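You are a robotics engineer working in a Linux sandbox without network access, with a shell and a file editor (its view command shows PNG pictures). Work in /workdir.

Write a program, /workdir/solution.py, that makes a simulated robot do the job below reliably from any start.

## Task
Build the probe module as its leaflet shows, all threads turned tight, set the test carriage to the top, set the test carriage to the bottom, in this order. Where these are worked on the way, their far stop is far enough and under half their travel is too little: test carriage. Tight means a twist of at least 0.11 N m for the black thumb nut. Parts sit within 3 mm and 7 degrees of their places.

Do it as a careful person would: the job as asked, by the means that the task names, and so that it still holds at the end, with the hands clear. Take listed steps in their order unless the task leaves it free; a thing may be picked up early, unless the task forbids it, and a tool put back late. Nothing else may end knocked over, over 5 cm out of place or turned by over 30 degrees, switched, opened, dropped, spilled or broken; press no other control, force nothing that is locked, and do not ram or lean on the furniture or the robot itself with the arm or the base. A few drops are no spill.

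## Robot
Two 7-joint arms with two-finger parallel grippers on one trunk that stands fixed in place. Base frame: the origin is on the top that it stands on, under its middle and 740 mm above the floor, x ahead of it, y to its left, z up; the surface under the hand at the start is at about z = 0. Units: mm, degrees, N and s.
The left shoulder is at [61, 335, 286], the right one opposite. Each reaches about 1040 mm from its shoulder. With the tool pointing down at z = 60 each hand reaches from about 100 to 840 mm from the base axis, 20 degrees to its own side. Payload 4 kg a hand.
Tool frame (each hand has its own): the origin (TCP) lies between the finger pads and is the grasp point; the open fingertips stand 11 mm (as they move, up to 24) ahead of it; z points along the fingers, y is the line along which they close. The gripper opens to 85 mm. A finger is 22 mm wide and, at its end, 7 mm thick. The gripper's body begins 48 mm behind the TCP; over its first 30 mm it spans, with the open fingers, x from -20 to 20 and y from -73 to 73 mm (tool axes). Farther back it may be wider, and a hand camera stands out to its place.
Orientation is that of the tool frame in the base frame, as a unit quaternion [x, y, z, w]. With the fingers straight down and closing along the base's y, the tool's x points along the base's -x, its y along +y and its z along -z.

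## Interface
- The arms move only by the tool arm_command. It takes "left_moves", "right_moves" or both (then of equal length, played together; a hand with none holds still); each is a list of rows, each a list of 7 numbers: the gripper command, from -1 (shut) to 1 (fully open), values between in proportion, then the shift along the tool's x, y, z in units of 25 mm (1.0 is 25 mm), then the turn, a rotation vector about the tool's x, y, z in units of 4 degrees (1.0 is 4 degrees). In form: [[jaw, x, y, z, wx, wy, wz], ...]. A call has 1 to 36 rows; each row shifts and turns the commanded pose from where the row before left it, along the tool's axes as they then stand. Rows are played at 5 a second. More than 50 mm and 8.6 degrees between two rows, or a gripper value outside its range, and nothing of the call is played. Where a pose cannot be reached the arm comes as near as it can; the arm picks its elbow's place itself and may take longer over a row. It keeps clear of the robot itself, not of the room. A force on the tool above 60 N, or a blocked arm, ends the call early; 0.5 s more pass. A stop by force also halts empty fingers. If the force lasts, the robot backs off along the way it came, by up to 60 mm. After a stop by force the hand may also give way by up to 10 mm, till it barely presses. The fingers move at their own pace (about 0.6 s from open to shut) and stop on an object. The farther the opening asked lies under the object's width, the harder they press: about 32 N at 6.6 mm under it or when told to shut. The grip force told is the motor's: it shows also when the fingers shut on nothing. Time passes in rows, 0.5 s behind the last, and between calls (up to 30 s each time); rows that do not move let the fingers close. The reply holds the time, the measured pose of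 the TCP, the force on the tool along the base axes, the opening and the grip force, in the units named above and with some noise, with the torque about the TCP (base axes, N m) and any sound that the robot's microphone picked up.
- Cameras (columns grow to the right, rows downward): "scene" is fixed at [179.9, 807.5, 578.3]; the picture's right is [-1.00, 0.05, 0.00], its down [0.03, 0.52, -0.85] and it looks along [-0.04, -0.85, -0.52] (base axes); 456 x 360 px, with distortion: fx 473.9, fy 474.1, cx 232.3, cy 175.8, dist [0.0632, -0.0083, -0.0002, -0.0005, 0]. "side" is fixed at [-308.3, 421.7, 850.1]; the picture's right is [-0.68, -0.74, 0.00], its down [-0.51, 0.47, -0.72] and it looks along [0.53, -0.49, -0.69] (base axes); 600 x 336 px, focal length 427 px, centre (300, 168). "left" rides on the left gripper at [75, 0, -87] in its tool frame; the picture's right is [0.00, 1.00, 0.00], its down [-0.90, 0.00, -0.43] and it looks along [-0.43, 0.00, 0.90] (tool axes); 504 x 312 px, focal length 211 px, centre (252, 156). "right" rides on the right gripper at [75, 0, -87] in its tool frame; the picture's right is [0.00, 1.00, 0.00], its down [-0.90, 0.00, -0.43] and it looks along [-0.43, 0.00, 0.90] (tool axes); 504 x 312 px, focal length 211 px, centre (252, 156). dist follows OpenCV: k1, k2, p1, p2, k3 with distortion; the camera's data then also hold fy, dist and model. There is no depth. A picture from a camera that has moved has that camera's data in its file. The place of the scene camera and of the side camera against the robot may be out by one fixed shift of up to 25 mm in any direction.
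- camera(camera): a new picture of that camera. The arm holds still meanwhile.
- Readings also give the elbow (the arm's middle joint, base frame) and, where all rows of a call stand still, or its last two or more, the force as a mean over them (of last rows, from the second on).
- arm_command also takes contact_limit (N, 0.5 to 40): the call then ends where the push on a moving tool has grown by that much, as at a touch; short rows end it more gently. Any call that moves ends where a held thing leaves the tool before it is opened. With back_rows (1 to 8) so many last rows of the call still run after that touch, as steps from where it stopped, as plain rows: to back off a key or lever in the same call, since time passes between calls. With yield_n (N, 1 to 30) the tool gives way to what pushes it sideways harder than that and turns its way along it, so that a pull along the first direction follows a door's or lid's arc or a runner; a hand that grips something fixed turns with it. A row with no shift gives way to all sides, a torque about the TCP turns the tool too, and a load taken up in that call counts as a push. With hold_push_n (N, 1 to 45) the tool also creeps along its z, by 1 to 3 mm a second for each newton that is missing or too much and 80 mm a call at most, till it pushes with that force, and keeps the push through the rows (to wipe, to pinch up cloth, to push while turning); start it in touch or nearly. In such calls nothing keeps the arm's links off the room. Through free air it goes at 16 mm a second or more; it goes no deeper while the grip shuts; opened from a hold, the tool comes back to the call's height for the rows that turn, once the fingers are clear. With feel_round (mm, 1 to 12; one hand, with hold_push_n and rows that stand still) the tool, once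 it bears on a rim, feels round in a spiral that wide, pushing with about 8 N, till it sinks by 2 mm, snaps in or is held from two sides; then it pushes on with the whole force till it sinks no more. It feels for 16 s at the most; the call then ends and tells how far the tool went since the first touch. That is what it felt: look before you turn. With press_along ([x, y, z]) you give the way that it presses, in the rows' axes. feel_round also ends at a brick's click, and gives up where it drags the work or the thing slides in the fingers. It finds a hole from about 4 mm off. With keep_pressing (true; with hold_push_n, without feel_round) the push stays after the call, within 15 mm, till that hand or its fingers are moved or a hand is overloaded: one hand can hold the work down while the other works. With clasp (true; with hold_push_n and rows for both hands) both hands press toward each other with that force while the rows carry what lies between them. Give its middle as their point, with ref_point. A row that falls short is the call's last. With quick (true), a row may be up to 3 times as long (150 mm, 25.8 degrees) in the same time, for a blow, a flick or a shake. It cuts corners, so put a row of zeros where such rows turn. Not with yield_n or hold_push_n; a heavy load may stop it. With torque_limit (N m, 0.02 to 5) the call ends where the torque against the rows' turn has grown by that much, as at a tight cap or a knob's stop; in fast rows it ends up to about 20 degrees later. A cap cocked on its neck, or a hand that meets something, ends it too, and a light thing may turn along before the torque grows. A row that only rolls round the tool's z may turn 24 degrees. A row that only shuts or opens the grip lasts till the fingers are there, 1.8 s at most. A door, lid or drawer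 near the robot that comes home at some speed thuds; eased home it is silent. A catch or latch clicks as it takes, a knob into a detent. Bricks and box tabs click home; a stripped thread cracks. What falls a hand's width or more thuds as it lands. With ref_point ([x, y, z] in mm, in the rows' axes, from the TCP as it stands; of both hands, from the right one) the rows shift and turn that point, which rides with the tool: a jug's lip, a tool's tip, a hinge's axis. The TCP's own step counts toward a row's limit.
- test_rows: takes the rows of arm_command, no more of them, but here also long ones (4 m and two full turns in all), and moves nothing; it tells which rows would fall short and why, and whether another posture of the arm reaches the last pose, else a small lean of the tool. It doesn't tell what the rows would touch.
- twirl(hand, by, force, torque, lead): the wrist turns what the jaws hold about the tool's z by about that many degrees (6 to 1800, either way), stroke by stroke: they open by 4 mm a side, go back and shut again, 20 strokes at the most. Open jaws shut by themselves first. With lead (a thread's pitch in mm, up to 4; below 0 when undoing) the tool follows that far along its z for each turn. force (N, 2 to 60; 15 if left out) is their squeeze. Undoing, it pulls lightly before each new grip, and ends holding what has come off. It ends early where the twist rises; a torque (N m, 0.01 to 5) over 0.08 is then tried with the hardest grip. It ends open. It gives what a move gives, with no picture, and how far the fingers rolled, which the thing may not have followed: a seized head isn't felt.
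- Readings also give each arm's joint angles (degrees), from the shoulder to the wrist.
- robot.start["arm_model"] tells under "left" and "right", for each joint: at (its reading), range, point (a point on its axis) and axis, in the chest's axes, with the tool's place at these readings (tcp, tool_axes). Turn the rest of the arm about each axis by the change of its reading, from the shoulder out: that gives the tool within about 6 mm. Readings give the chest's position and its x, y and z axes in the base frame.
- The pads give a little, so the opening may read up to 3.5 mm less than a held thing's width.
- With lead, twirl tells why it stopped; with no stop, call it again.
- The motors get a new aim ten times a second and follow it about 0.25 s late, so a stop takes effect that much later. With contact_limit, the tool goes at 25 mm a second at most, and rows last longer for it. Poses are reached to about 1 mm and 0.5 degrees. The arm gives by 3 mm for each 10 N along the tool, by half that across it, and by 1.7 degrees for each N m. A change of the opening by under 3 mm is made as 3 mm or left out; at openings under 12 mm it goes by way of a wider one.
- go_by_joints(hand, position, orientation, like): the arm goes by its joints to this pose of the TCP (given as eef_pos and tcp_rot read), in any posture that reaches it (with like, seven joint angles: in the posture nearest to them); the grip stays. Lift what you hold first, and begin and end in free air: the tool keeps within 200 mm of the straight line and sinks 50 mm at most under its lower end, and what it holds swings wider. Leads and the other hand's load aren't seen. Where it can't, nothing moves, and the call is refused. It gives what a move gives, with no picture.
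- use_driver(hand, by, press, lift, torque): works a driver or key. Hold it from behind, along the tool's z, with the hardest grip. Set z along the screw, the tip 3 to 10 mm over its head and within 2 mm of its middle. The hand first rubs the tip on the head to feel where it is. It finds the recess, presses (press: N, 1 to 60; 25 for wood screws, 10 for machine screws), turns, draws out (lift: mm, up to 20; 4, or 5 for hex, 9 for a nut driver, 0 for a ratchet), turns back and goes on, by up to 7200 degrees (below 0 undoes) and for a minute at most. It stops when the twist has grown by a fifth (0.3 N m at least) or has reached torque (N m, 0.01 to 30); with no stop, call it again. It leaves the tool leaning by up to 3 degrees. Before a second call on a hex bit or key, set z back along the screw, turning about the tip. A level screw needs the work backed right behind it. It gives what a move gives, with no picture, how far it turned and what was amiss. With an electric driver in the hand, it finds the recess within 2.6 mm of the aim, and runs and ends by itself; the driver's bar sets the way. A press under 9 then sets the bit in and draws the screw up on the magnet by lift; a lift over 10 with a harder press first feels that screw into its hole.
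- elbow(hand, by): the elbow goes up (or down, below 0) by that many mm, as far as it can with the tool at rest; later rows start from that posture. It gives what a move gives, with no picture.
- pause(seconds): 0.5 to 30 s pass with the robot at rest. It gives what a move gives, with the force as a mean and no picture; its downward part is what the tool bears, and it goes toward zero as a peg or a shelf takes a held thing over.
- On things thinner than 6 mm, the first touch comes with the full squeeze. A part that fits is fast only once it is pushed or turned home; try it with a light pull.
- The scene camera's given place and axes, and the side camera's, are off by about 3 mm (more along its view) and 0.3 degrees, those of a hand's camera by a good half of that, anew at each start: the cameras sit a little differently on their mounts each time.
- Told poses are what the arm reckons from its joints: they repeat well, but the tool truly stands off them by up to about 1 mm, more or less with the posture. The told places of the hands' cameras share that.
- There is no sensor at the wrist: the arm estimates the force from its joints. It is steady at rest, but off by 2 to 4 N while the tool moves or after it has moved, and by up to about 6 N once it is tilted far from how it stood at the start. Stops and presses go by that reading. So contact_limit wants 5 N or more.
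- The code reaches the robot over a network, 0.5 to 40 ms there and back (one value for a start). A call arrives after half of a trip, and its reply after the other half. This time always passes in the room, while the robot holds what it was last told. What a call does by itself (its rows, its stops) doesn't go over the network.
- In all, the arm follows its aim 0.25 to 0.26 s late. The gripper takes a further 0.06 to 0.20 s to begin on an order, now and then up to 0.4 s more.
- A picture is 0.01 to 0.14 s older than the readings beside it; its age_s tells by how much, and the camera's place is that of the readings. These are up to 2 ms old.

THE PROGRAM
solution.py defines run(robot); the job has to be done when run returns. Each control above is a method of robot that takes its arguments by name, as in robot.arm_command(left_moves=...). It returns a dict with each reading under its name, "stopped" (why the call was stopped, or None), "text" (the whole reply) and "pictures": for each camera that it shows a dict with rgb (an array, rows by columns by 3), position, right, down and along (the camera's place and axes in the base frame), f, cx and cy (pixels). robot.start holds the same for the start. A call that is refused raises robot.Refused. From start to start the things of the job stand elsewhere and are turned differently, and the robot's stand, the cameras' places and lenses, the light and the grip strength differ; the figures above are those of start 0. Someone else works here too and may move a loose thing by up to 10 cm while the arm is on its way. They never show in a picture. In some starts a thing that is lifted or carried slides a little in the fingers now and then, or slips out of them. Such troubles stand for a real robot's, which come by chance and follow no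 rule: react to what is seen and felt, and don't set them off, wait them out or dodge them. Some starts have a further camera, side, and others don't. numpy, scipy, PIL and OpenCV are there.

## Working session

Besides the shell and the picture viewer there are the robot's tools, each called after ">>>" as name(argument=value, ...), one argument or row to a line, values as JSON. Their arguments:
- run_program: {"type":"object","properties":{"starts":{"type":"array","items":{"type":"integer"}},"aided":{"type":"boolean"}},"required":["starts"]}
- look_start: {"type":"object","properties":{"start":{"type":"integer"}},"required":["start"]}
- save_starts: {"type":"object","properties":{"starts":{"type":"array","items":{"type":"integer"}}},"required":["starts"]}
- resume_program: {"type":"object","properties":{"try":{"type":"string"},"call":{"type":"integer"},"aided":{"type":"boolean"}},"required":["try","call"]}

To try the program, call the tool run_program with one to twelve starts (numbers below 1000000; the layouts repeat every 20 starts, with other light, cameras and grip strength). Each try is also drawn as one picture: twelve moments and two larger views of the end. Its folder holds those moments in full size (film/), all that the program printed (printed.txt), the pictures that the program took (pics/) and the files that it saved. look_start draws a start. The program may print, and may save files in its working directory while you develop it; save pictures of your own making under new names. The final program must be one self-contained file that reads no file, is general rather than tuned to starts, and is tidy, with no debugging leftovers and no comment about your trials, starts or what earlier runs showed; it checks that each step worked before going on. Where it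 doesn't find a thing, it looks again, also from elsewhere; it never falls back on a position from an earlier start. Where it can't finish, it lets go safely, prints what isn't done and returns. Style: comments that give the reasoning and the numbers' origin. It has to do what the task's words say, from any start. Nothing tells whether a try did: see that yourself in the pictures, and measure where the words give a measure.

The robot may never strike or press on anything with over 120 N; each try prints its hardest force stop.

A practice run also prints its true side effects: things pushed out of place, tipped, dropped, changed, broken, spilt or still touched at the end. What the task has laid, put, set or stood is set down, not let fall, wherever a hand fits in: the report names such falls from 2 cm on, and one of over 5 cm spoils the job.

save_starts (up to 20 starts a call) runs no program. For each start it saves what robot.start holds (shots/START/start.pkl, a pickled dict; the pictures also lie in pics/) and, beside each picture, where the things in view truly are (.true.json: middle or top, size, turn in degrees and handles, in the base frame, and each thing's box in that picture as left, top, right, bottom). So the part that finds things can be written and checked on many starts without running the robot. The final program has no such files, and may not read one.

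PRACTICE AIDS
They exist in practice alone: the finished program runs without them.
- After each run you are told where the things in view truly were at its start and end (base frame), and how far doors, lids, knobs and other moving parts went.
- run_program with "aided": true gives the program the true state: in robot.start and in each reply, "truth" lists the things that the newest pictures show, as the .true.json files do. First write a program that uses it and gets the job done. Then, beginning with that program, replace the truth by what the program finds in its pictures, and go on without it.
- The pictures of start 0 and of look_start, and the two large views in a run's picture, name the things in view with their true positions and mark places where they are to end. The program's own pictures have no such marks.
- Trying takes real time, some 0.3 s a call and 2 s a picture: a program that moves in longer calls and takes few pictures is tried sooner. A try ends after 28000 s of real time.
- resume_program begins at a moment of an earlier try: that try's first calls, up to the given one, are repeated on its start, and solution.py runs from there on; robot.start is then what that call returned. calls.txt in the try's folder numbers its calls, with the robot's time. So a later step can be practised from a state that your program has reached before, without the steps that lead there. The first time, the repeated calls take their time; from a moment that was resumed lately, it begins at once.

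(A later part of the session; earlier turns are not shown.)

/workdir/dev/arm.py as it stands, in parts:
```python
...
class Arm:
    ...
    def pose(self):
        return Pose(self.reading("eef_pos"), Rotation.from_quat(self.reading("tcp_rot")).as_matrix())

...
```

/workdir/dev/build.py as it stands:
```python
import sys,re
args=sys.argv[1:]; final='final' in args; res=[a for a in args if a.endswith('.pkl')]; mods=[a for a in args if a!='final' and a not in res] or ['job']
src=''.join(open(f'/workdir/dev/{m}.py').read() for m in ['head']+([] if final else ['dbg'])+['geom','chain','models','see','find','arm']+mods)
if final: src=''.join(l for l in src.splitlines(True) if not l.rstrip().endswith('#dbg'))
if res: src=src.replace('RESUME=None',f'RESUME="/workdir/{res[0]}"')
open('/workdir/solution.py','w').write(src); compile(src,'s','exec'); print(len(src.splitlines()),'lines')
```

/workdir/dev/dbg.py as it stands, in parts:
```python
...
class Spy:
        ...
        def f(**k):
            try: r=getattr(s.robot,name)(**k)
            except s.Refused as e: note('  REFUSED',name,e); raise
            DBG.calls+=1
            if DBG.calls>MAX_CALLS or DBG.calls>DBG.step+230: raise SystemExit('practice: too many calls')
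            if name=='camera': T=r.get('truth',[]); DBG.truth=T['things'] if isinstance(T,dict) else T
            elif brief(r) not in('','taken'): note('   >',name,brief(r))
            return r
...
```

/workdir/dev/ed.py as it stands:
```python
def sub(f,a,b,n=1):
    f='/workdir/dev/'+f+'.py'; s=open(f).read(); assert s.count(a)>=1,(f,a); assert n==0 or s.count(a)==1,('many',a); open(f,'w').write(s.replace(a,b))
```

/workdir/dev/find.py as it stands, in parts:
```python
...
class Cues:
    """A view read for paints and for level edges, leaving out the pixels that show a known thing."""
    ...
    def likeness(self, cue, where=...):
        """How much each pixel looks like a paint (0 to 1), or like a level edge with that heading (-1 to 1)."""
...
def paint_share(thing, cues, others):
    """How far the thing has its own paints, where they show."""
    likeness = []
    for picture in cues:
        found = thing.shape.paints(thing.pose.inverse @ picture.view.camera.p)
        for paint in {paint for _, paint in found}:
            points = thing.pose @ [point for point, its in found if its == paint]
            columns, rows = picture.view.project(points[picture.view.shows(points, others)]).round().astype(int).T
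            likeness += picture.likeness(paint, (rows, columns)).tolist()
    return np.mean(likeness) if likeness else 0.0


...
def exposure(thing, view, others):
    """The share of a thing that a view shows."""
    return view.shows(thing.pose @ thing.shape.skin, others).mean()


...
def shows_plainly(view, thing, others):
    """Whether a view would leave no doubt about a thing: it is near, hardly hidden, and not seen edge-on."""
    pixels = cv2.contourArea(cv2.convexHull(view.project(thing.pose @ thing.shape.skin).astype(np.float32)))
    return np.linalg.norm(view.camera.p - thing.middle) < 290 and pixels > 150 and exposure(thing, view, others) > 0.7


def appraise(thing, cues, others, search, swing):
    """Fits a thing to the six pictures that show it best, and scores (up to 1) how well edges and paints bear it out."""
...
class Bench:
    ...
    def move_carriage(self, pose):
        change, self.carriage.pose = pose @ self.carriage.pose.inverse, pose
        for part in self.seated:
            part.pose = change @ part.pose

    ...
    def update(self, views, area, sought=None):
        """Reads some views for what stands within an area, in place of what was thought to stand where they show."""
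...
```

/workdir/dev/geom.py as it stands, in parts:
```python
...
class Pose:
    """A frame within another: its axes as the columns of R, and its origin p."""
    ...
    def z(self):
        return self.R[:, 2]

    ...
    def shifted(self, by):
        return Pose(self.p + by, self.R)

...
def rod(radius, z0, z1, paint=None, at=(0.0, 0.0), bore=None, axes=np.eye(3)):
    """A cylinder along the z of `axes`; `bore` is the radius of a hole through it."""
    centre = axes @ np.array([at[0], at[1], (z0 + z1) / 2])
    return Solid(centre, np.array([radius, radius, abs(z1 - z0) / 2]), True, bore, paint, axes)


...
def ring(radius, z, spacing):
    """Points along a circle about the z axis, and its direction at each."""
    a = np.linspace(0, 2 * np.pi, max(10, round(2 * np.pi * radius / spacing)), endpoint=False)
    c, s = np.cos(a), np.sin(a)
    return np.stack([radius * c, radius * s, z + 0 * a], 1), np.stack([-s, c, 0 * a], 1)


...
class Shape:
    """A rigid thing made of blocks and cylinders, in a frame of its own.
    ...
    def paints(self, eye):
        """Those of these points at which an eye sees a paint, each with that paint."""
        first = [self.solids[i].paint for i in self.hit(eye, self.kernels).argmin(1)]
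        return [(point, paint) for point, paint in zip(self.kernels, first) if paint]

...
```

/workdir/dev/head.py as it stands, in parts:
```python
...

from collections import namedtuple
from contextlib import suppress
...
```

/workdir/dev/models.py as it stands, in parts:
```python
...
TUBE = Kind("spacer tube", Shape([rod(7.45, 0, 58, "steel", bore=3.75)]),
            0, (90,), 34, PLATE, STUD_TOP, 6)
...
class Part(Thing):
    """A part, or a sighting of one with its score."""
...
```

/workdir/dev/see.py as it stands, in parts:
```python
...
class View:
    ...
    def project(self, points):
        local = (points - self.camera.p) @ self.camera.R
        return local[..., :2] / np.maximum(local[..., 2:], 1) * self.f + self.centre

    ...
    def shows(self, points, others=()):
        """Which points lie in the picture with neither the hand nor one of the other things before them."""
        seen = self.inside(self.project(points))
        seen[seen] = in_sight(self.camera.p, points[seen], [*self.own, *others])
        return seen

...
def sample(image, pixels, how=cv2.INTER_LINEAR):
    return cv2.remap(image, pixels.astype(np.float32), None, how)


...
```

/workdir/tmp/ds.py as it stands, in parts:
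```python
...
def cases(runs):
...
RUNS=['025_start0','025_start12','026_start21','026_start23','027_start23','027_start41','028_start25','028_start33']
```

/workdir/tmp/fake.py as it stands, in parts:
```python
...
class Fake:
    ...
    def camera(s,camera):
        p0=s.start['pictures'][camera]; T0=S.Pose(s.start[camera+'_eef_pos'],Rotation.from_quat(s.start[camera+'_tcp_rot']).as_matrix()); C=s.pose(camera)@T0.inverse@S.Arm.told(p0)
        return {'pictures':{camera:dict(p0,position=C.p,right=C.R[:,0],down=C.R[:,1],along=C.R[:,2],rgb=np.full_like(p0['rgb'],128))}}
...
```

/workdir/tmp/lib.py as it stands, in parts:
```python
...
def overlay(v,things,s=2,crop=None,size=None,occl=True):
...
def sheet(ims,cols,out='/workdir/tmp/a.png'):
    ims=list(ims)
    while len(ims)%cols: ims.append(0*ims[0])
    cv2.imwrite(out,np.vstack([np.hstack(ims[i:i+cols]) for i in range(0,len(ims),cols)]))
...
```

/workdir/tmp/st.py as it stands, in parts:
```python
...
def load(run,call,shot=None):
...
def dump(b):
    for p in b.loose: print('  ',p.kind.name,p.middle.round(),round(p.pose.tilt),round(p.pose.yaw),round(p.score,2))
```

```bash
cd /workdir && sed -n 250,285p dev/job.py; cat dev/geom.py; cat dev/dbg.py; cat tmp/st.py; cat tmp/t67.py; cat tmp/t62.py; cat tmp/t63.py
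```

```text
            lows = sorted({max(1.8, kind.low + by) for by in (8, 0, -8, -16)}, key=lambda low: abs(low - kind.low))
            ways = grasps(part, tipped, [1.8, 5] if tipped else lows, (0, 15, 30, 35, 45, -15, -30, -45, -55, -60, -65), (0, -6, 6))
            if plan := attempt(tipped, ways, lambda arm, grip: self.plan_aside(arm, kind, grip, tipped, things)):
                return plan, tipped
        return None, None

    def fetch(self, kind, x):
        """Ends with a part of this kind in a hand, held so that it can be brought home; gives that arm."""
        bench, seen, stuck = self.bench, [], 0
        for _ in range(16):
            part = self.locate(kind)
            if bench.raised > 10 and not bench.by_carriage(part):
                self.move_carriage(0)
            plan, tipped = self.plan_pick(part, x)
            note('PLAN',kind.name,part.middle.round(1),round(part.pose.tilt),round(part.pose.yaw),round(part.score,2),*((plan.arm.name,'yaw',round(plan.route[-1].yaw),'lean',round(180-plan.route[-1].tilt),'open',plan.opening,'cost',round(plan.cost,1),'tipped',tipped,plan.posture.round()) if plan else ['none']),true(kind.name,part.middle))  #dbg
            if not plan or plan.cost > AWKWARD and stuck < 2:
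                # It may only have been seen badly, so it is looked at again before room is made.
                stuck += 1
                if stuck % 2 == 0:
                    self.make_room(part, stuck // 2)
                self.inspect(part.middle, kind)
                seen = []
            elif not (seen and self.is_at(plan)):
                self.begin(plan)
                seen = [plan.arm.look()]
                bench.update(seen, square(part.middle, 120), kind)
            else:
                taken, seen = self.pick(part, plan, seen), []
                if taken and tipped is None:
                    return plan.arm
                if taken:
                    self.set_aside(plan.arm, tipped)
                    if bench.raised > 10:
                        self.move_carriage(0)
        raise Trouble(f"the {kind.name} could not be taken")

# ----------------------------------------------------------------------------- geometry

X, Y, UP = np.eye(3)
FINGERS_DOWN = np.diag([-1.0, 1.0, -1.0])


def unit(v):
    v = np.asarray(v, float)
    return v / np.maximum(np.linalg.norm(v, axis=-1, keepdims=True), 1e-9)


def turn(axis, degrees):
    """Rotation matrices about unit axes; both may be arrays."""
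    return Rotation.from_rotvec(np.asarray(axis, float) * np.radians(degrees)[..., None]).as_matrix()


def pointing(yaw, pitch=0.0, roll=0.0):
    """The tool's axes. At yaw 0 the fingers close along y and the camera looks toward +x; pitch tips them that way."""
    return turn(UP, yaw) @ turn(Y, -pitch) @ turn(X, roll) @ FINGERS_DOWN


def wrap(degrees, period=360.0):
    return (degrees + period / 2) % period - period / 2


def angle(a, b):
    return float(np.degrees(np.arccos(np.clip(unit(a) @ unit(b), -1, 1))))


def lattice(*ticks):
    return np.stack(np.meshgrid(*ticks, indexing="ij"), -1).reshape(-1, len(ticks)).astype(float)


class Pose:
    """A frame within another: its axes as the columns of R, and its origin p."""

    def __init__(self, p=(0.0, 0.0, 0.0), R=np.eye(3)):
        self.p, self.R = np.array(p, float), np.array(R, float)

    def __matmul__(self, other):
        if isinstance(other, Pose):
            return Pose(self.R @ other.p + self.p, self.R @ other.R)
        return np.asarray(other, float) @ self.R.T + self.p

    @property
    def inverse(self):
        return Pose(-self.p @ self.R, self.R.T)

    @property
    def z(self):
        return self.R[:, 2]

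    @property
    def yaw(self):
        """The heading of the y axis, which stays level when a hand is pitched or a part is laid on its side."""
        return float(np.degrees(np.arctan2(-self.R[0, 1], self.R[1, 1])))

    @property
    def tilt(self):
        return angle(self.z, UP)

    def shifted(self, by):
        return Pose(self.p + by, self.R)

    def turned(self, degrees):
        """Turned about its own z."""
        return Pose(self.p, self.R @ turn(UP, degrees))

    def way_to(self, other, shift, degrees):
        """The poses on the straight way to another, in even steps of at most this shift and turn."""
        twist = Rotation.from_matrix(self.R.T @ other.R).as_rotvec(degrees=True)
        count = int(max(np.linalg.norm(other.p - self.p) / shift, np.linalg.norm(twist) / degrees)) + 1
        return [Pose(self.p + t * (other.p - self.p), self.R @ turn(twist, t)) for t in np.arange(1, count + 1) / count]


Solid = namedtuple("Solid", "centre half round bore paint axes")


def box(x0, x1, y0, y1, z0, z1, paint=None, well=None, axes=np.eye(3)):
    """A block; `well` is half the size (x, y) of an opening in its top."""
    low, high = np.array([x0, y0, z0], float), np.array([x1, y1, z1], float)
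    return Solid(axes @ (low + high) / 2, np.abs(high - low) / 2, False, well, paint, axes)


def rod(radius, z0, z1, paint=None, at=(0.0, 0.0), bore=None, axes=np.eye(3)):
    """A cylinder along the z of `axes`; `bore` is the radius of a hole through it."""
    centre = axes @ np.array([at[0], at[1], (z0 + z1) / 2])
    return Solid(centre, np.array([radius, radius, abs(z1 - z0) / 2]), True, bore, paint, axes)


def stroke(a, b, spacing):
    """Points along a straight edge, and its direction at each."""
    a, b = np.array(a, float), np.array(b, float)
    count = max(2, round(np.linalg.norm(b - a) / spacing))
    return a + (np.arange(count)[:, None] + 0.5) / count * (b - a), np.tile(unit(b - a), (count, 1))


def ring(radius, z, spacing):
    """Points along a circle about the z axis, and its direction at each."""
    a = np.linspace(0, 2 * np.pi, max(10, round(2 * np.pi * radius / spacing)), endpoint=False)
    c, s = np.cos(a), np.sin(a)
    return np.stack([radius * c, radius * s, z + 0 * a], 1), np.stack([-s, c, 0 * a], 1)


def joined(pieces):
    return tuple(np.vstack(column) for column in zip(*pieces))


class Shape:
    """A rigid thing made of blocks and cylinders, in a frame of its own.

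    Its edges are sampled every `spacing` mm; `marks` are further edges on it, and `mesh` is the width of gaps in its walls.
    """

    def __init__(self, solids, spacing=1.5, marks=(), mesh=0.0):
        self.solids, self.spacing, self.mesh = solids, spacing, mesh
        self.centre = np.array([s.centre for s in solids])
        self.half = np.array([s.half for s in solids])
        self.axes = np.array([s.axes for s in solids])
        self.round = np.array([s.round for s in solids])
        self.creases = joined(self.edges(spacing) + list(marks))
        self.skin = joined(self.edges(max(spacing, 5)))[0]
        self.middle = (self.skin.min(0) + self.skin.max(0)) / 2
        self.extent = np.ptp(self.skin, axis=0) / 2 + 1
        self.radius = np.linalg.norm(self.skin - self.middle, axis=1).max()

    @cached_property
    def kernels(self):
        """A few points within each painted solid."""
        points = []
        for s in self.solids:
            if s.paint:
                counts = np.clip(np.round(np.sqrt(s.half / 2)), 1, 6)
                points.append(s.centre + lattice(*[(2 * np.arange(n) + 1) / n - 1 for n in counts]) * s.half @ s.axes.T)
        return np.vstack(points)

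    def paints(self, eye):
        """Those of these points at which an eye sees a paint, each with that paint."""
        first = [self.solids[i].paint for i in self.hit(eye, self.kernels).argmin(1)]
        return [(point, paint) for point, paint in zip(self.kernels, first) if paint]

    def edges(self, spacing):
        found = []
        for s in self.solids:
            x, y, z = s.half
            if s.round:
                pieces = [ring(r, h, spacing) for r in (x, s.bore) if r for h in {-z, z}]
            else:
                loops = [(x, y, -z), (x, y, z)] + ([(*s.bore, z)] if s.bore else [])
                around = [(1, 1), (-1, 1), (-1, -1), (1, -1)]
                pieces = [stroke((i * x, j * y, -z), (i * x, j * y, z), spacing) for i, j in around]
                pieces += [stroke((i * a, j * b, h), (k * a, m * b, h), spacing)
                           for a, b, h in loops for (i, j), (k, m) in zip(around, around[1:] + around[:1])]
            found += [(p @ s.axes.T + s.centre, way @ s.axes.T) for p, way in pieces]
        return found

    def outline(self, eye):
        """The creases, and the lines along which the cylinders turn away from an eye."""
        pieces = [self.creases]
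        for s in self.solids:
            if s.round and s.half[2] > 1:
                e = (eye - s.centre) @ s.axes
                grazing = np.arccos(min(1.0, s.half[0] / max(np.hypot(e[0], e[1]), 1e-6)))
                for a in np.arctan2(e[1], e[0]) + np.array([grazing, -grazing]):
                    x, y = s.half[0] * np.cos(a), s.half[0] * np.sin(a)
                    p, way = stroke((x, y, -s.half[2]), (x, y, s.half[2]), self.spacing)
                    pieces.append((p @ s.axes.T + s.centre, way @ s.axes.T))
        return joined(pieces)

    def hit(self, eye, points, grow=-0.1):
        """How far (0 at the eye, 1 at the point) each sight line runs till it meets each solid; inf for a miss."""
        o = np.einsum("mi,mij->mj", eye - self.centre, self.axes)
        d = np.einsum("ni,mij->nmj", points - eye, self.axes, optimize=True) + 1e-9
        half = np.maximum(self.half + grow, 1e-3)
        a, b = (-half - o) / d, (half - o) / d
        enter, leave = np.minimum(a, b), np.maximum(a, b)
        if self.round.any():
            r = self.round
            dd = (d[:, r, :2] ** 2).sum(-1)
            od = (d[:, r, :2] * o[r, :2]).sum(-1)
            square = od ** 2 - dd * ((o[r, :2] ** 2).sum(-1) - half[r, 0] ** 2)
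            root = np.sqrt(np.maximum(square, 0))
            enter[:, r, :2] = np.where(square > 0, (-od - root) / dd, np.inf)[..., None]
            leave[:, r, :2] = ((-od + root) / dd)[..., None]
        enter, leave = enter.max(-1), leave.min(-1)
        return np.where((enter < leave) & (enter > 0), enter, np.inf)

    def distance(self, points, enough=1e6):
        """From each point to the nearest solid, below zero inside one; no more than `enough` is told."""
        flat = points.reshape(-1, 3).T
        near = (np.abs(flat - self.middle[:, None]) < self.extent[:, None] + enough).all(0)
        local = self.axes.transpose(2, 0, 1).reshape(-1, 3) @ flat[:, near]
        x, y, z = np.abs(local.reshape(3, len(self.solids), -1) - np.einsum("mi,mij->jm", self.centre, self.axes)[..., None])
        x[self.round], y[self.round] = np.sqrt(x[self.round] ** 2 + y[self.round] ** 2), -1e6
        x, y, z = (v - half[:, None] for v, half in zip((x, y, z), self.half.T))
        outside = np.sqrt(np.maximum(x, 0) ** 2 + np.maximum(y, 0) ** 2 + np.maximum(z, 0) ** 2)
        gap = np.full(len(near), float(enough))
        gap[near] = (outside + np.minimum(np.maximum(np.maximum(x, y), z), 0)).min(0, initial=enough)
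        return gap.reshape(points.shape[:-1])


class Thing:
    """A shape and where it is believed to be; the pose is None while that is unknown."""

    def __init__(self, shape, pose=None):
        self.shape, self.pose = shape, pose

    @property
    def middle(self):
        return self.pose @ self.shape.middle

    def distance(self, points):
        return self.shape.distance(self.pose.inverse @ points)


def clearance(shape, poses, things, enough=16.0):
    """The gap between a shape at each of some poses and the nearest thing; no more than `enough` is told."""
    if len(poses) > 40:
        return np.concatenate([clearance(shape, poses[i:i + 40], things, enough) for i in range(0, len(poses), 40)])
    p, R = np.array([pose.p for pose in poses]), np.array([pose.R for pose in poses])
    gap = np.full(len(p), enough)
    for thing in things:
        # In the shape's frame, the thing's middle tells whether it can be near at all.
        middles = ((thing.middle - p)[:, None] @ R)[:, 0]
        near = shape.distance(middles) < thing.shape.radius + enough
        if near.any():
            # Two solids come nearest on an edge of one or the other, so each one's edges are tried against the other.
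            shift, spin = ((p[near] - thing.pose.p) @ thing.pose.R)[:, None], thing.pose.R.T @ R[near]
            mine = thing.shape.distance(shape.skin @ spin.transpose(0, 2, 1) + shift, enough).min(1)
            theirs = shape.distance((thing.shape.skin - shift) @ spin, enough).min(1)
            gap[near] = np.minimum(gap[near], np.minimum(mine, theirs))
    return gap
import time as _time
np.set_printoptions(precision=2,suppress=True,linewidth=200)
class DBG: link=None; truth=[]; t0=_time.process_time(); calls=0
def note(*a):
    with open('log.txt','a') as f: print(f"[{DBG.link.readings['time'] if DBG.link else 0:6.1f} {_time.process_time()-DBG.t0:4.0f} #{DBG.calls}]",*a,file=f)
def true(word,near=None):
    T=[t for t in DBG.truth if word.split()[-1] in t['name'] and t.get('centre') is not None]
    if near is not None: T=sorted(T,key=lambda t:np.linalg.norm(np.subtract(t['centre'],near)))[:1]
    return [(t['centre'],t.get('tilt'),t.get('yaw'),t.get('now')) for t in T]
def brief(r): return ' | '.join(l for l in r['text'].splitlines() if not l.startswith(('left_','right_','chest','time','left joint','right joint')))[:260]
class Spy:
    def __init__(s,robot): s.robot=robot; s.start=robot.start; s.Refused=robot.Refused
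    def __getattr__(s,name):
        def f(**k):
            try: r=getattr(s.robot,name)(**k)
            except s.Refused as e: note('  REFUSED',name,e); raise
            DBG.calls+=1
            if DBG.calls>MAX_CALLS or DBG.calls>DBG.step+230: raise SystemExit('practice: too many calls')
            if name=='camera': T=r.get('truth',[]); DBG.truth=T['things'] if isinstance(T,dict) else T
            elif brief(r) not in('','taken'): note('   >',name,brief(r))
            return r
        return f
import pickle as _pickle
RESUME=None
TRACE_NUT=True; MAX_TROUBLES=3; MAX_CALLS=1000; DBG.troubles=0
DBG.job=None; DBG.step=1e9
def keep(name,d):
    with open(name+'.pkl','ab') as f: _pickle.dump(d,f)
def _named():
    G=globals(); N={k:v for k,v in G.items() if isinstance(v,(Shape,Kind,type)) and k not in('Rotation','cached_property')}
    N.update({k+'.shape':v.shape for k,v in G.items() if isinstance(v,Kind)}); N['link']=DBG.link; return N
def save(job,left):
    ids={id(v):k for k,v in _named().items()}
    class P(_pickle.Pickler):
        def persistent_id(s,o): return ids.get(id(o))
    try:
        with open(f'state_{DBG.calls}.pkl','wb') as f: P(f,0).dump((job.__dict__,left,DBG.calls))
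    except Exception as e: note('nosave',e)
    note('STEP',left); DBG.step=DBG.calls
def restore(robot):
    if not RESUME: return None
    DBG.link=Link(Spy(robot)); N=_named()
    class U(_pickle.Unpickler):
        def persistent_load(s,k): return N[k]
    DBG.job,left,DBG.calls=U(open(RESUME,'rb')).load()
    return DBG.job,left
# load a saved state offline
import sys,os,json,glob,re
from t42 import *
import cv2
def load(run,call,shot=None):
    n=int(run.split('start')[1]); F=Fake(n if n<40 else n%20); S.RESUME=f'/workdir/runs/{run}/state_{call}.pkl'
    import __main__
    class U(pickle.Unpickler):
        def persistent_load(s,k): return N[k]
        def find_class(s,m,n): return getattr(S,n) if hasattr(S,n) and not m.startswith(('numpy','copyreg','builtins')) else super().find_class(m,n)
    S.DBG.link=S.Link(S.Spy(F)); N=S._named(); S.DBG.job,left,_=U(open(S.RESUME,'rb')).load(); job=S.Job(F)
    for a in job.arms:
        p,R=a.chain.forward(S.PARKED)[:2]; F.put(a.name,S.Pose(p[0],R[0]),S.PARKED.copy()); a.aim=S.Pose(p[0],R[0])
    job.link.readings=F.r
    d=f'/workdir/runs/{run}'; calls=[int(l.split()[0]) for l in open(d+'/calls.txt') if l.split()[-1]=='camera']
    P=[f for f in sorted(glob.glob(d+'/pics/*t.png'),key=lambda f:int(os.path.basename(f).split('_')[0])) if not os.path.basename(f).startswith('000')]
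    pics=dict(zip(calls[-len(P):],P))
    def view(c,opening=60):
        f=pics[c]; arm=job.arms['right' in os.path.basename(f)]; p=json.load(open(f[:-4]+'.json')); p['rgb']=cv2.imread(f)[...,::-1]
        tool=arm.told(p)@arm.nominal.inverse; v=S.View(p,tool@arm.mount,[S.Thing(S.gripper(opening),tool)]); v.tool=tool; return v
    return F,job,job.bench,view
def dump(b):
    for p in b.loose: print('  ',p.kind.name,p.middle.round(),round(p.pose.tilt),round(p.pose.yaw),round(p.score,2))
from st import *
import lib
F,job,b,view=load('029_start45',190); dump(b); base=b.carriage.pose
ims=[]
for c,up,o in ((218,65,60),(227,65,35),(241,65,20),(273,15,60),(344,0,60),(368,65,60),(379,65,60),(487,63,60)):
    b.move_carriage(base.shifted(up*S.UP)); v=view(c,o); t=S.Part(S.TUBE,S.Pose([363.5,2.5,0])); cu=[S.Cues(v,b.steady)]
    print(c,S.shows_plainly(v,t,b.steady),S.exposure(t,v,b.steady).round(2),S.appraise(t,cu,b.steady,5,0).round(2),t.middle.round(1),S.match(t,[v],b.steady),S.evenness(t,[v],b.steady),S.paint_share(t,cu,b.steady),v.faint)
    ims+=[lib.overlay(v,[],crop=t,size=250),lib.overlay(v,[t]+b.steady,crop=t,size=250)]
lib.sheet(ims,6)
from ds import *
cv2.setNumThreads(1)
P=pickle.load(open(f'props{args[0]}.pkl','rb')); K={k.name:k for k in NAMES.values()}
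for run,c,b,v,T in cases(RUNS[int(args[0])::2]):
    others=b.steady+[p for p in b.loose if p.kind in (S.HOLDER,S.COVER) and p.score>S.LIKELY]; cu=None
    for p in P:
        if p['run']!=run or p['call']!=c or p['score']<.22: continue
        part=S.Part(K[p['kind']],S.Pose(*p['pose']))
        if part.kind is S.SPRING:
            cu=cu or [S.Cues(v,others)]; p['new']=S.appraise(part,cu,others,5,12*part.lying)
        else: p['new']=p['score']*S.evenness(part,[v],others)
    for part in b.loose:
        if part.kind in (S.BOARD,S.HOLDER,S.COVER) and S.shows_plainly(v,part,b.things(part)):
            cu=cu or [S.Cues(v,b.steady)]; q=S.Part(part.kind,part.pose); sc=S.appraise(q,cu,b.things(part),5,12); print(part.kind.name,round(sc,2),round(S.evenness(q,[v],b.things(part)),2),end='; ')
    if args[0]=='1': print('C',round(S.evenness(b.carriage,[v],b.things(b.carriage)),2),end='; ')
pickle.dump([p for p in P if 'new' in p],open(f'feat{args[0]}.pkl','wb'))
import pickle,numpy as np
P=pickle.load(open('feat0.pkl','rb'))+pickle.load(open('feat1.pkl','rb'))
P=[p for p in P if p['y']<280 and p['framed']>.9]
for p in P: p['rest']=(.8 if p['tipped'] in (84,90) else 1)
F={'base':lambda p:p['score'],'new':lambda p:p['new']}
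for kind in sorted({p['kind'] for p in P}):
    Q=[p for p in P if p['kind']==kind]; T=[p for p in Q if p['d']<4.5 and not p['tipped']]; N=[p for p in Q if p['dany']>14]; M=[p for p in Q if p['dany']<=14 and p['d']>14]; L=[p for p in Q if p['d']<14 and p['tipped']]
    print(kind,len(T),len(N),len(M),len(L))
    for k,f in F.items():
        s=lambda X,q:np.percentile([f(p)*p['rest'] for p in X] or [0],q).round(2)
        print('   %5s true'%k,s([p for p in T if p['plain']],[0,10,50]),s([p for p in T if not p['plain']],[10,50]),' false',s(N,[80,95,100]),' otherkind',s(M,[80,100]),' tipped',s(L,[80,100]))
```

```bash
cd /workdir && cat tmp/ds.py; cat tmp/t42.py | head -40; ls runs; ls tmp/*.pkl; cd tmp; export OMP_NUM_THREADS=1 OPENBLAS_NUM_THREADS=1; python t63.py; ls -t t6*.py | head; cat t61.py
```

```text
# recorded single-view updates: (run, call, bench, view, truths)
from st import *
import ast
def cases(runs):
    for run in runs:
        d=f'/workdir/runs/{run}'; L=open(d+'/log.txt').read().splitlines(); n=int(run.split('start')[1])
        states=sorted(int(f.split('_')[-1][:-4]) for f in glob.glob(d+'/state_*.pkl'))
        T=[(NAMES[t['name']],np.array(t['centre'],float)) for t in truth(n) if t['name'] in NAMES]
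        raised=0; done=set(); cur=None; opening=60; target=None
        for i,l in enumerate(L):
            m=re.match(r'\[.*?#(\d+)\] (.*)',l)
            if not m: continue
            c,rest=int(m[1]),m[2]
            if rest.startswith('  moved'): raised=float(rest.split()[1])
            if rest.startswith('INSPECT'): opening=60
            if rest.startswith('PLAN'):
                k=[K for K in NAMES.values() if rest[5:].startswith(K.name)][0]; t=re.search(r'\[\(\[([-\d., ]+)\]',rest)
                if t: T.append((k,np.array([float(x) for x in t[1].split(',')])))
                o=re.search(r'open (\d+)',rest); opening=int(o[1]) if o else 60
            if rest.startswith('     seen') and c not in done and c>34:
                done.add(c); s=max(x for x in states if x<c)
                if cur!=s: cur=s; F,job,b,view=load(run,s); base=b.carriage.pose
                b.move_carriage(S.Pose([*base.p[:2],raised if raised>5 else base.p[2]],base.R))
                try: yield run,c,b,view(c,opening),T
                except KeyError: pass
RUNS=['025_start0','025_start12','026_start21','026_start23','027_start23','027_start41','028_start25','028_start33']
from plans import *
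def upto(b,k):
    for kind,x in S.STEPS[:k]:
        part=b.best(kind); b.sightings.remove(part); part.pose=b.stand@S.Pose([x,0,kind.seat]); b.seated.append(part)
if __name__=='__main__':
  for n in (3,13):
    F,job,b=setup(n); upto(b,3); B=b.best(S.BOARD); print(show(*job.plan_pick(B,S.SLOT_X)))
    S.note=print; S.Bench.confirm=lambda *a:True; F.width=lambda a:36
    t=time.time(); job.clear_holder(B); print(time.time()-t, job.holder_shift); print(show(*job.plan_pick(B,S.SLOT_X)))
    job.slide_holder([-job.holder_shift]); S.note=lambda *a:None
  F,job,b=setup(5); upto(b,7); T=[p for p in b.sightings if p.kind is S.TUBE]; print([p.middle for p in T])
  T=S.Part(S.TUBE,b.stand@S.Pose([68.9,-52,0]),.9); b.sightings=[p for p in b.sightings if p.kind is not S.TUBE]+[T]
  t=time.time(); plan,tp=job.plan_pick(T,S.STUD_X); print(show(plan,tp),time.time()-t, S.clearance(S.gripper(plan.opening),S.along(plan.route),b.things(T)),(plan.route[-1].inverse@T.pose).p)
  b.move_carriage(b.stand.shifted(65*S.UP)); t=time.time(); plan,tp=job.plan_pick(T,S.STUD_X); print(show(plan,tp),time.time()-t)
002_start0
003_start0
004_start0
005_start0
006_start0
008_start0
009_start0
010_start0
011_start0
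012_start0
013_start0
014_start0
015_start0
016_start0
017_start0
018_start0
018_start1
018_start10
018_start11
018_start2
018_start3
018_start4
018_start5
018_start6
018_start7
018_start8
018_start9
019_start12
019_start13
019_start14
019_start15
019_start16
019_start17
019_start18
019_start19
020_start0
021_start0
021_start10
022_start0
022_start10
023_start0
023_start10
024_start0
024_start10
025_start0
025_start12
026_start21
026_start23
027_start23
027_start41
028_start25
028_start33
029_start37
029_start45
tmp/feat0.pkl
tmp/feat1.pkl
tmp/props0.pkl
tmp/props1.pkl
tmp/r1.pkl
tmp/r2.pkl
tmp/sight0.pkl
tmp/sight1.pkl
tmp/sight10.pkl
tmp/sight11.pkl
tmp/sight12.pkl
tmp/sight13.pkl
tmp/sight14.pkl
tmp/sight15.pkl
tmp/sight16.pkl
tmp/sight17.pkl
tmp/sight18.pkl
tmp/sight19.pkl
tmp/sight2.pkl
tmp/sight3.pkl
tmp/sight4.pkl
tmp/sight5.pkl
tmp/sight6.pkl
tmp/sight7.pkl
tmp/sight8.pkl
tmp/sight9.pkl
tmp/stand.pkl
tmp/stand2.pkl
tmp/state_0.pkl
encoder wheel 54 105 30 49
    base true [0.58 0.63 0.78] [0.45 0.61]  false [0.26 0.42 0.59]  otherkind [0.58 0.65]  tipped [0.42 0.46]
     new true [0.58 0.63 0.78] [0.45 0.61]  false [0.25 0.42 0.59]  otherkind [0.58 0.65]  tipped [0.42 0.46]
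guide bush 11 13 18 22
    base true [0.71 0.78 0.85] [0. 0.]  false [0.33 0.69 0.79]  otherkind [0.53 0.58]  tipped [0.72 0.81]
     new true [0.71 0.78 0.85] [0. 0.]  false [0.31 0.69 0.79]  otherkind [0.53 0.58]  tipped [0.72 0.81]
motor 22 164 19 0
    base true [0.44 0.54 0.61] [0.46 0.53]  false [0.33 0.42 0.51]  otherkind [0.29 0.44]  tipped [0. 0.]
     new true [0.43 0.5  0.61] [0.45 0.53]  false [0.19 0.28 0.41]  otherkind [0.28 0.44]  tipped [0. 0.]
plunger 15 63 0 112
    base true [0.23 0.58 0.72] [0.55 0.55]  false [0.24 0.31 0.34]  otherkind [0. 0.]  tipped [0.43 0.53]
     new true [0.07 0.58 0.72] [0.55 0.55]  false [0.22 0.31 0.34]  otherkind [0. 0.]  tipped [0.41 0.53]
spacer tube 38 666 10 7
    base true [0.38 0.46 0.58] [0.45 0.55]  false [0.33 0.39 0.55]  otherkind [0.47 0.56]  tipped [0.32 0.34]
     new true [0.37 0.44 0.58] [0.44 0.55]  false [0.28 0.35 0.54]  otherkind [0.47 0.56]  tipped [0.26 0.28]
spring 45 29 0 26
    base true [0.39 0.59 0.72] [0.29 0.54]  false [0.39 0.43 0.44]  otherkind [0. 0.]  tipped [0.45 0.54]
     new true [0.42 0.45 0.76] [0.35 0.51]  false [0.39 0.45 0.64]  otherkind [0. 0.]  tipped [0.58 0.65]
thumb nut 145 316 26 153
    base true [0.4  0.64 0.77] [0.51 0.69]  false [0.32 0.43 0.6 ]  otherkind [0.32 0.6 ]  tipped [0.5 0.6]
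     new true [0.4  0.64 0.77] [0.49 0.69]  false [0.29 0.38 0.56]  otherkind [0.28 0.6 ]  tipped [0.5 0.6]
t67.py
t66.py
t65.py
t64.py
t63.py
t62.py
t61.py
t60.py
t6.py
from ds import *
cv2.setNumThreads(1)
out=[]
for run,c,b,v,T in cases(RUNS[int(args[0])::2]):
    others=b.steady+[p for p in b.loose if p.kind in (S.HOLDER,S.COVER) and p.score>S.LIKELY]; cues=[S.Cues(v,others)]
    mid=v.camera.p+v.camera.z*(-v.camera.p[2]/min(v.camera.z[2],-.5)); area=S.square(mid,200)
    for kind in (S.BUSH,S.PLUNGER,S.SPRING,S.MOTOR,S.WHEEL,S.TUBE,S.NUT):
        if not b.wanted(kind): continue
        for tipped in (0,*kind.rests):
            for part in b.proposals(kind,tipped,cues,area,others):
                sc=S.appraise(part,cues,others,5,12 if part.lying or kind.period else 0)
                if sc<.17: continue
                d=min([np.linalg.norm((part.middle-p)[:2]) for k,p in T if k is kind]+[99]); dany=min(np.linalg.norm((part.middle-p)[:2]) for k,p in T)
                out.append(dict(run=run,call=c,kind=kind.name,tipped=tipped,pose=(part.pose.p,part.pose.R),score=sc,d=d,dany=dany,plain=S.shows_plainly(v,part,others),y=(b.stand.inverse@part.middle)[1],framed=S.framed(part,v)))
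pickle.dump(out,open(f'props{args[0]}.pkl','wb')); print(len(out))
```

```bash
cd /workdir/tmp && cat > t68.py <<'E'
from ds import *
cv2.setNumThreads(1)
P=[p for p in pickle.load(open(f'props{args[0]}.pkl','rb')) if p['kind']=='spacer tube' and p['score']>.24 and p['y']<280 and p['framed']>.9]
def variant(sp,so):
    return S.TUBE._replace(shape=S.Shape([S.rod(7.45,0,58,'steel',bore=3.75)],so,marks=[S.ring(r,58,sp) for r in (7.45,3.75)] if sp else ()))
V={'base':variant(0,1.5),'x2':variant(1.5,1.5),'x3':variant(.75,1.5)}
def bore(part,cu,others):
    v=cu[0].view; up=part.pose.z*np.sign(part.pose.z[2]); top=part.middle+29*up
    pts=top+S.ring(5.6,0,3)[0]@part.pose.R.T; 
    if not v.shows(top[None],others)[0]: return np.nan
    L=cv2.GaussianBlur(v.rgb,(0,0),.3).mean(2); a=S.sample(L,v.project(pts)[None])[0]; c=S.sample(L,v.project(top[None])[None])[0,0]
    return c/np.percentile(a,25)
def rate(part,v,cu,others):
    out={}
    for k,K in V.items():
        q=S.Part(K,part.pose); out[k]=S.appraise(q,cu,others,3,12*q.lying)
    out['bore']=bore(q,cu,others); return out
for run,c,b,v,T in cases(RUNS[int(args[0])::2]):
    others=b.steady+[p for p in b.loose if p.kind in (S.HOLDER,S.COVER) and p.score>S.LIKELY]; cu=None
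    for p in P:
        if p['run']!=run or p['call']!=c: continue
        cu=cu or [S.Cues(v,others)]; p.update(rate(S.Part(S.TUBE,S.Pose(*p['pose'])),v,cu,others))
pickle.dump([p for p in P if 'base' in p],open(f'tube{args[0]}.pkl','wb'))
if args[0]=='0':
  F,job,b,view=load('029_start45',190); base=b.carriage.pose
  for c,up,o in ((218,65,60),(227,65,35),(241,65,20),(273,15,60),(344,0,60),(368,65,60),(379,65,60),(487,63,60)):
    b.move_carriage(base.shifted(up*S.UP)); v=view(c,o); t=S.Part(S.TUBE,S.Pose([363.5,2.5,0])); cu=[S.Cues(v,b.steady)]
    print(c,S.shows_plainly(v,t,b.steady),S.exposure(t,v,b.steady).round(2),{k:round(float(x),2) for k,x in rate(t,v,cu,b.steady).items()})
E
cat > t69.py <<'E'
import pickle,numpy as np
Q=pickle.load(open('tube0.pkl','rb'))+pickle.load(open('tube1.pkl','rb'))
T=[p for p in Q if p['d']<4.5 and not p['tipped']]; N=[p for p in Q if p['dany']>14 and not p['tipped']]; M=[p for p in Q if p['dany']<=14 and p['d']>14 and not p['tipped']]; L=[p for p in Q if p['tipped'] and p['d']>14]
print(len(T),len(N),len(M),len(L))
for k in ('base','x2','x3','bore'):
    s=lambda X,q:np.nanpercentile([p[k] for p in X] or [0],q).round(2)
    print('%5s true'%k,s([p for p in T if p['plain']],[0,10,50,90,100]),s([p for p in T if not p['plain']],[10,50]),' false',s(N,[5,20,50,80,95,100]),' otherkind',s(M,[0,80,100]),' tipped',s(L,[80,100]))
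for p in sorted(N,key=lambda p:-p['x2'])[:12]: print(p['run'],p['call'],p['pose'][0].round(),round(p['d']),p['plain'],*[round(float(p[k]),2) for k in ('base','x2','x3','bore')])
E
export OMP_NUM_THREADS=1 OPENBLAS_NUM_THREADS=1; time (python t68.py 0 & python t68.py 1; wait); python t69.py
```

```text
218 False 0.5 {'base': 0.37, 'x2': 0.37, 'x3': 0.37, 'bore': nan}
227 False 0.5 {'base': 0.18, 'x2': 0.18, 'x3': 0.18, 'bore': nan}
241 False 0.5 {'base': 0.32, 'x2': 0.32, 'x3': 0.32, 'bore': nan}
273 True 1.0 {'base': 0.52, 'x2': 0.58, 'x3': 0.62, 'bore': 0.1}
344 True 1.0 {'base': 0.61, 'x2': 0.65, 'x3': 0.68, 'bore': 0.2}
368 True 1.0 {'base': 0.28, 'x2': 0.33, 'x3': 0.36, 'bore': 0.07}
379 True 1.0 {'base': 0.46, 'x2': 0.51, 'x3': 0.53, 'bore': 0.2}
487 True 1.0 {'base': 0.3, 'x2': 0.34, 'x3': 0.37, 'bore': 0.14}
38 97 8 487
 base true [0.37 0.44 0.58 0.71 0.75] [0.42 0.55]  false [0.22 0.24 0.28 0.32 0.38 0.49]  otherkind [0.25 0.5  0.56]  tipped [0.32 0.62]
   x2 true [0.45 0.54 0.63 0.74 0.83] [0.47 0.6 ]  false [0.26 0.29 0.32 0.38 0.43 0.51]  otherkind [0.3  0.52 0.59]  tipped [0.3  0.63]
   x3 true [0.51 0.58 0.67 0.76 0.86] [0.5 0.6]  false [0.27 0.32 0.36 0.42 0.47 0.53]  otherkind [0.34 0.53 0.6 ]  tipped [0.26 0.68]
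 bore true [0.   0.02 0.11 0.26 0.41] [0.02 0.05]  false [0.03 0.09 0.63 1.05 1.1  1.35]  otherkind [0.1  0.24 0.42]  tipped [1.12 4.31]
026_start21 694 [ 270. -203.    0.] 99 True 0.48 0.51 0.53 0.14
026_start21 454 [ 270. -203.    0.] 99 True 0.49 0.51 0.53 0.07
026_start21 691 [155.  12.   0.] 63 True 0.42 0.47 0.5 0.15
028_start33 344 [242. -65.   0.] 99 True 0.38 0.44 0.48 0.14
025_start12 281 [ 296. -205.    0.] 92 True 0.37 0.44 0.49 0.05
025_start0 183 [286. -58.   0.] 99 True 0.39 0.43 0.45 0.08
028_start33 265 [245. -80.   0.] 89 True 0.36 0.43 0.46 0.06
026_start21 504 [187.  12.   0.] 94 True 0.33 0.41 0.46 0.04
025_start12 215 [ 272. -101.    0.] 99 True 0.37 0.4 0.42 0.46
028_start25 222 [359. -34.  -0.] 33 False 0.43 0.4 0.36 1.09
026_start21 639 [278. 333.  -0.] 99 False 0.36 0.4 0.42 1.02
028_start33 121 [251. -86.   0.] 80 True 0.32 0.4 0.44 0.03
real	0m43.919s
user	0m51.319s
sys	0m1.840s
```

```bash
cd /workdir && cat > /tmp/e.py <<'E'
from ed import sub
sub('find','''    likeness = []
    for picture in cues:
        found = thing.shape.paints(thing.pose.inverse @ picture.view.camera.p)
        for paint in {paint for _, paint in found}:
            points = thing.pose @ [point for point, its in found if its == paint]
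            columns, rows = picture.view.project(points[picture.view.shows(points, others)]).round().astype(int).T
            likeness += picture.likeness(paint, (rows, columns)).tolist()
    return np.mean(likeness) if likeness else 0.0
''','''    likeness = defaultdict(list)
    for picture in cues:
        found = thing.shape.paints(thing.pose.inverse @ picture.view.camera.p)
        for paint in {paint for _, paint in found}:
            points = thing.pose @ [point for point, its in found if its == paint]
            columns, rows = picture.view.project(points[picture.view.shows(points, others)]).round().astype(int).T
            likeness[paint] += picture.likeness(paint, (rows, columns)).tolist()
    return np.mean([np.mean(values) for values in likeness.values() if values] or 0.0)
''')
sub('head','from collections import namedtuple','from collections import defaultdict, namedtuple')
E
cd dev && cp find.py /tmp/find_old.py && PYTHONPATH=. python /tmp/e.py && cd .. && python dev/build.py && cd tmp && python - <<'E'
s=open('t68.py').read()
s=s.replace("V={'base':variant(0,1.5),'x2':variant(1.5,1.5),'x3':variant(.75,1.5)}","""def disc(sp): return S.TUBE._replace(shape=S.Shape([S.rod(7.45,0,58,'steel',bore=3.75),S.rod(3.75,58,58.02,'black')],1.5,marks=[S.ring(7.45,58,sp)] if sp else ()))
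V={'base':disc(0),'x2':disc(1.5),'x3':disc(.75)}""")
open('t68.py','w').write(s)
E
export OMP_NUM_THREADS=1 OPENBLAS_NUM_THREADS=1; time (python t68.py 0 & python t68.py 1; wait); python t69.py
```

```text
2134 lines
218 False 0.5 {'base': 0.28, 'x2': 0.28, 'x3': 0.28, 'bore': nan}
227 False 0.5 {'base': 0.14, 'x2': 0.14, 'x3': 0.14, 'bore': nan}
241 False 0.5 {'base': 0.24, 'x2': 0.24, 'x3': 0.24, 'bore': nan}
273 True 1.0 {'base': 0.57, 'x2': 0.61, 'x3': 0.63, 'bore': 0.1}
344 True 1.0 {'base': 0.64, 'x2': 0.67, 'x3': 0.69, 'bore': 0.2}
368 True 1.0 {'base': 0.38, 'x2': 0.37, 'x3': 0.36, 'bore': 0.07}
379 True 1.0 {'base': 0.56, 'x2': 0.56, 'x3': 0.55, 'bore': 0.2}
487 True 1.0 {'base': 0.39, 'x2': 0.38, 'x3': 0.37, 'bore': 0.14}
38 97 8 487
 base true [0.45 0.53 0.64 0.73 0.77] [0.49 0.59]  false [0.15 0.19 0.24 0.33 0.46 0.6 ]  otherkind [0.3  0.58 0.61]  tipped [0.29 0.69]
   x2 true [0.5  0.57 0.67 0.76 0.8 ] [0.5  0.61]  false [0.18 0.21 0.26 0.37 0.5  0.61]  otherkind [0.31 0.61 0.63]  tipped [0.25 0.66]
   x3 true [0.55 0.57 0.69 0.78 0.81] [0.51 0.61]  false [0.18 0.22 0.27 0.41 0.53 0.62]  otherkind [0.31 0.62 0.63]  tipped [0.24 0.7 ]
 bore true [0.   0.02 0.12 0.26 0.4 ] [0.03 0.05]  false [0.03 0.08 0.63 1.06 1.11 1.35]  otherkind [0.1  0.24 0.42]  tipped [1.13 4.32]
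026_start21 454 [ 270. -203.    0.] 99 True 0.6 0.61 0.62 0.07
026_start21 694 [ 270. -203.    0.] 99 True 0.59 0.59 0.61 0.14
026_start21 691 [155.  12.   0.] 63 True 0.54 0.56 0.58 0.15
028_start33 265 [245. -80.   0.] 89 True 0.47 0.51 0.54 0.06
028_start33 344 [242. -65.   0.] 99 True 0.46 0.51 0.53 0.14
025_start12 281 [ 296. -205.    0.] 92 True 0.46 0.5 0.53 0.04
026_start21 504 [187.  12.   0.] 94 True 0.45 0.49 0.52 0.04
025_start0 183 [286. -58.   0.] 99 True 0.44 0.48 0.54 0.08
028_start33 121 [251. -86.   0.] 80 True 0.42 0.46 0.49 0.03
026_start21 86 [176.  -5.   0.] 80 True 0.44 0.46 0.48 0.1
026_start21 704 [ 272. -235.    0.] 99 True 0.43 0.46 0.48 0.2
026_start21 674 [192.  11.   0.] 98 True 0.41 0.45 0.48 0.04
real	0m44.101s
user	0m52.450s
sys	0m1.519s
```

```bash
cd /workdir/tmp && cat > t70.py <<'E'
from ds import *
import lib
Q=pickle.load(open('tube0.pkl','rb'))+pickle.load(open('tube1.pkl','rb'))
N=sorted([p for p in Q if p['dany']>14 and not p['tipped']],key=lambda p:-p['base'])[:12]
ims=[]
for p in N:
    st=sorted(int(f.split('_')[-1][:-4]) for f in glob.glob(f"/workdir/runs/{p['run']}/state_*.pkl"))
    F,job,b,view=load(p['run'],max(x for x in st if x<p['call'])); v=view(p['call']); t=S.Part(S.TUBE,S.Pose(*p['pose']))
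    ims+=[lib.overlay(v,[],crop=t,size=200),lib.overlay(v,[t],crop=t,size=200)]
lib.sheet(ims,8)
E
export OMP_NUM_THREADS=1 OPENBLAS_NUM_THREADS=1; python t70.py
```

```text
(no output)
```

View /workdir/tmp/a.png

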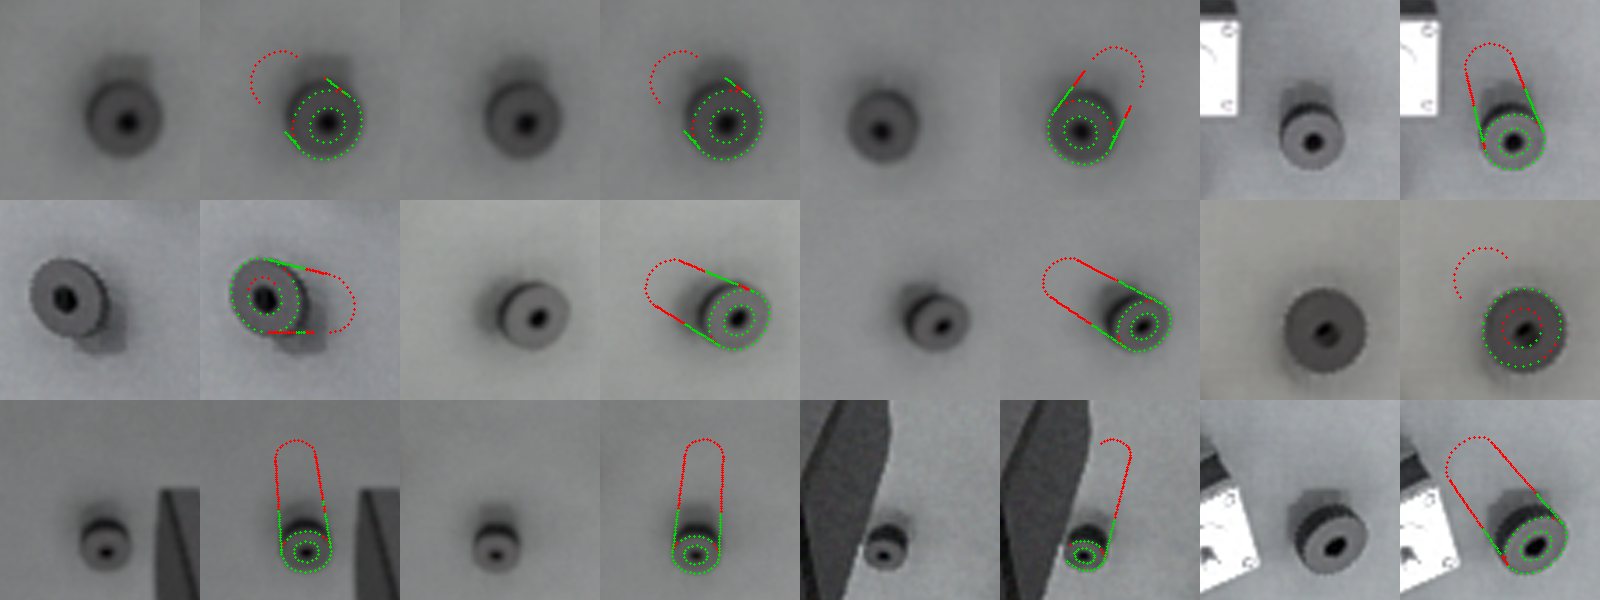

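```bash
cd /workdir/tmp && cat > t71.py <<'E'
from ds import *
import lib
Q=pickle.load(open('tube0.pkl','rb'))+pickle.load(open('tube1.pkl','rb'))
N=sorted([p for p in Q if p['dany']>14 and not p['tipped']],key=lambda p:-p['base'])[:20]
T=[p for p in Q if p['d']<4.5 and not p['tipped']]
def f(v,b,t):
    cu=S.Cues(v,b.steady); px=v.project(t.pose@S.ring(5.6,58,3)[0]); L=S.sample(cu.light.astype(np.float32),px[None])[0]
    px=v.project(t.pose@S.ring(1,25,3)[0]); M=S.sample(cu.light.astype(np.float32),px[None])[0]
    return round(float(np.median(L)),2),round(float(np.median(M)),2)
for name,X in (('true',T),('false',N)):
  out=[]
  for p in X:
    st=sorted(int(f.split('_')[-1][:-4]) for f in glob.glob(f"/workdir/runs/{p['run']}/state_*.pkl"))
    F,job,b,view=load(p['run'],max(x for x in st if x<p['call'])); v=view(p['call']); t=S.Part(S.TUBE,S.Pose(*p['pose']))
    out.append((p['run'][9:],*f(v,b,t)))
  print(name,sorted(out))
F,job,b,view=load('029_start45',190)
print([f(view(c),b,S.Part(S.TUBE,S.Pose([363.5,2.5,0]))) for c in (273,344,368,379,487)])
E
export OMP_NUM_THREADS=1 OPENBLAS_NUM_THREADS=1; python t71.py
```

```text
true [('0', 1.01, 0.82), ('0', 1.03, 0.73), ('0', 1.04, 0.84), ('0', 1.08, 0.77), ('0', 1.1, 0.79), ('12', 0.94, 0.69), ('12', 0.98, 0.74), ('12', 0.99, 0.68), ('12', 1.0, 0.76), ('12', 1.02, 0.76), ('12', 1.04, 0.8), ('12', 1.12, 0.84), ('21', 0.97, 0.67), ('21', 1.05, 0.79), ('21', 1.06, 0.76), ('21', 1.07, 0.7), ('21', 1.08, 0.78), ('21', 1.21, 0.73), ('21', 1.22, 0.74), ('21', 1.22, 0.79), ('21', 1.23, 0.72), ('21', 1.48, 1.42), ('21', 1.76, 1.31), ('23', 1.05, 0.79), ('23', 1.07, 0.75), ('23', 1.08, 0.78), ('23', 1.12, 0.79), ('23', 1.14, 0.68), ('33', 0.93, 0.09), ('33', 1.01, 0.74), ('33', 1.03, 0.73), ('33', 1.05, 0.77), ('33', 1.08, 0.69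), ('33', 1.43, 0.76), ('41', 0.99, 0.76), ('41', 1.03, 0.69), ('41', 1.08, 0.76), ('41', 1.32, 0.72)]
false [('0', 0.36, 0.61), ('12', 0.36, 0.64), ('12', 0.63, 0.52), ('21', 0.43, 0.96), ('21', 0.45, 0.78), ('21', 0.46, 0.36), ('21', 0.47, 0.36), ('21', 0.49, 0.46), ('21', 0.5, 1.0), ('21', 0.53, 0.93), ('21', 0.54, 0.94), ('21', 0.54, 0.95), ('21', 0.56, 0.74), ('21', 0.59, 0.89), ('21', 0.66, 0.98), ('21', 0.66, 0.99), ('23', 0.34, 0.72), ('33', 0.52, 0.34), ('33', 0.6, 0.76), ('33', 0.62, 0.48)]
[(0.9, 0.75), (0.89, 0.64), (0.8, 0.64), (0.7, 0.65), (0.79, 0.67)]
```

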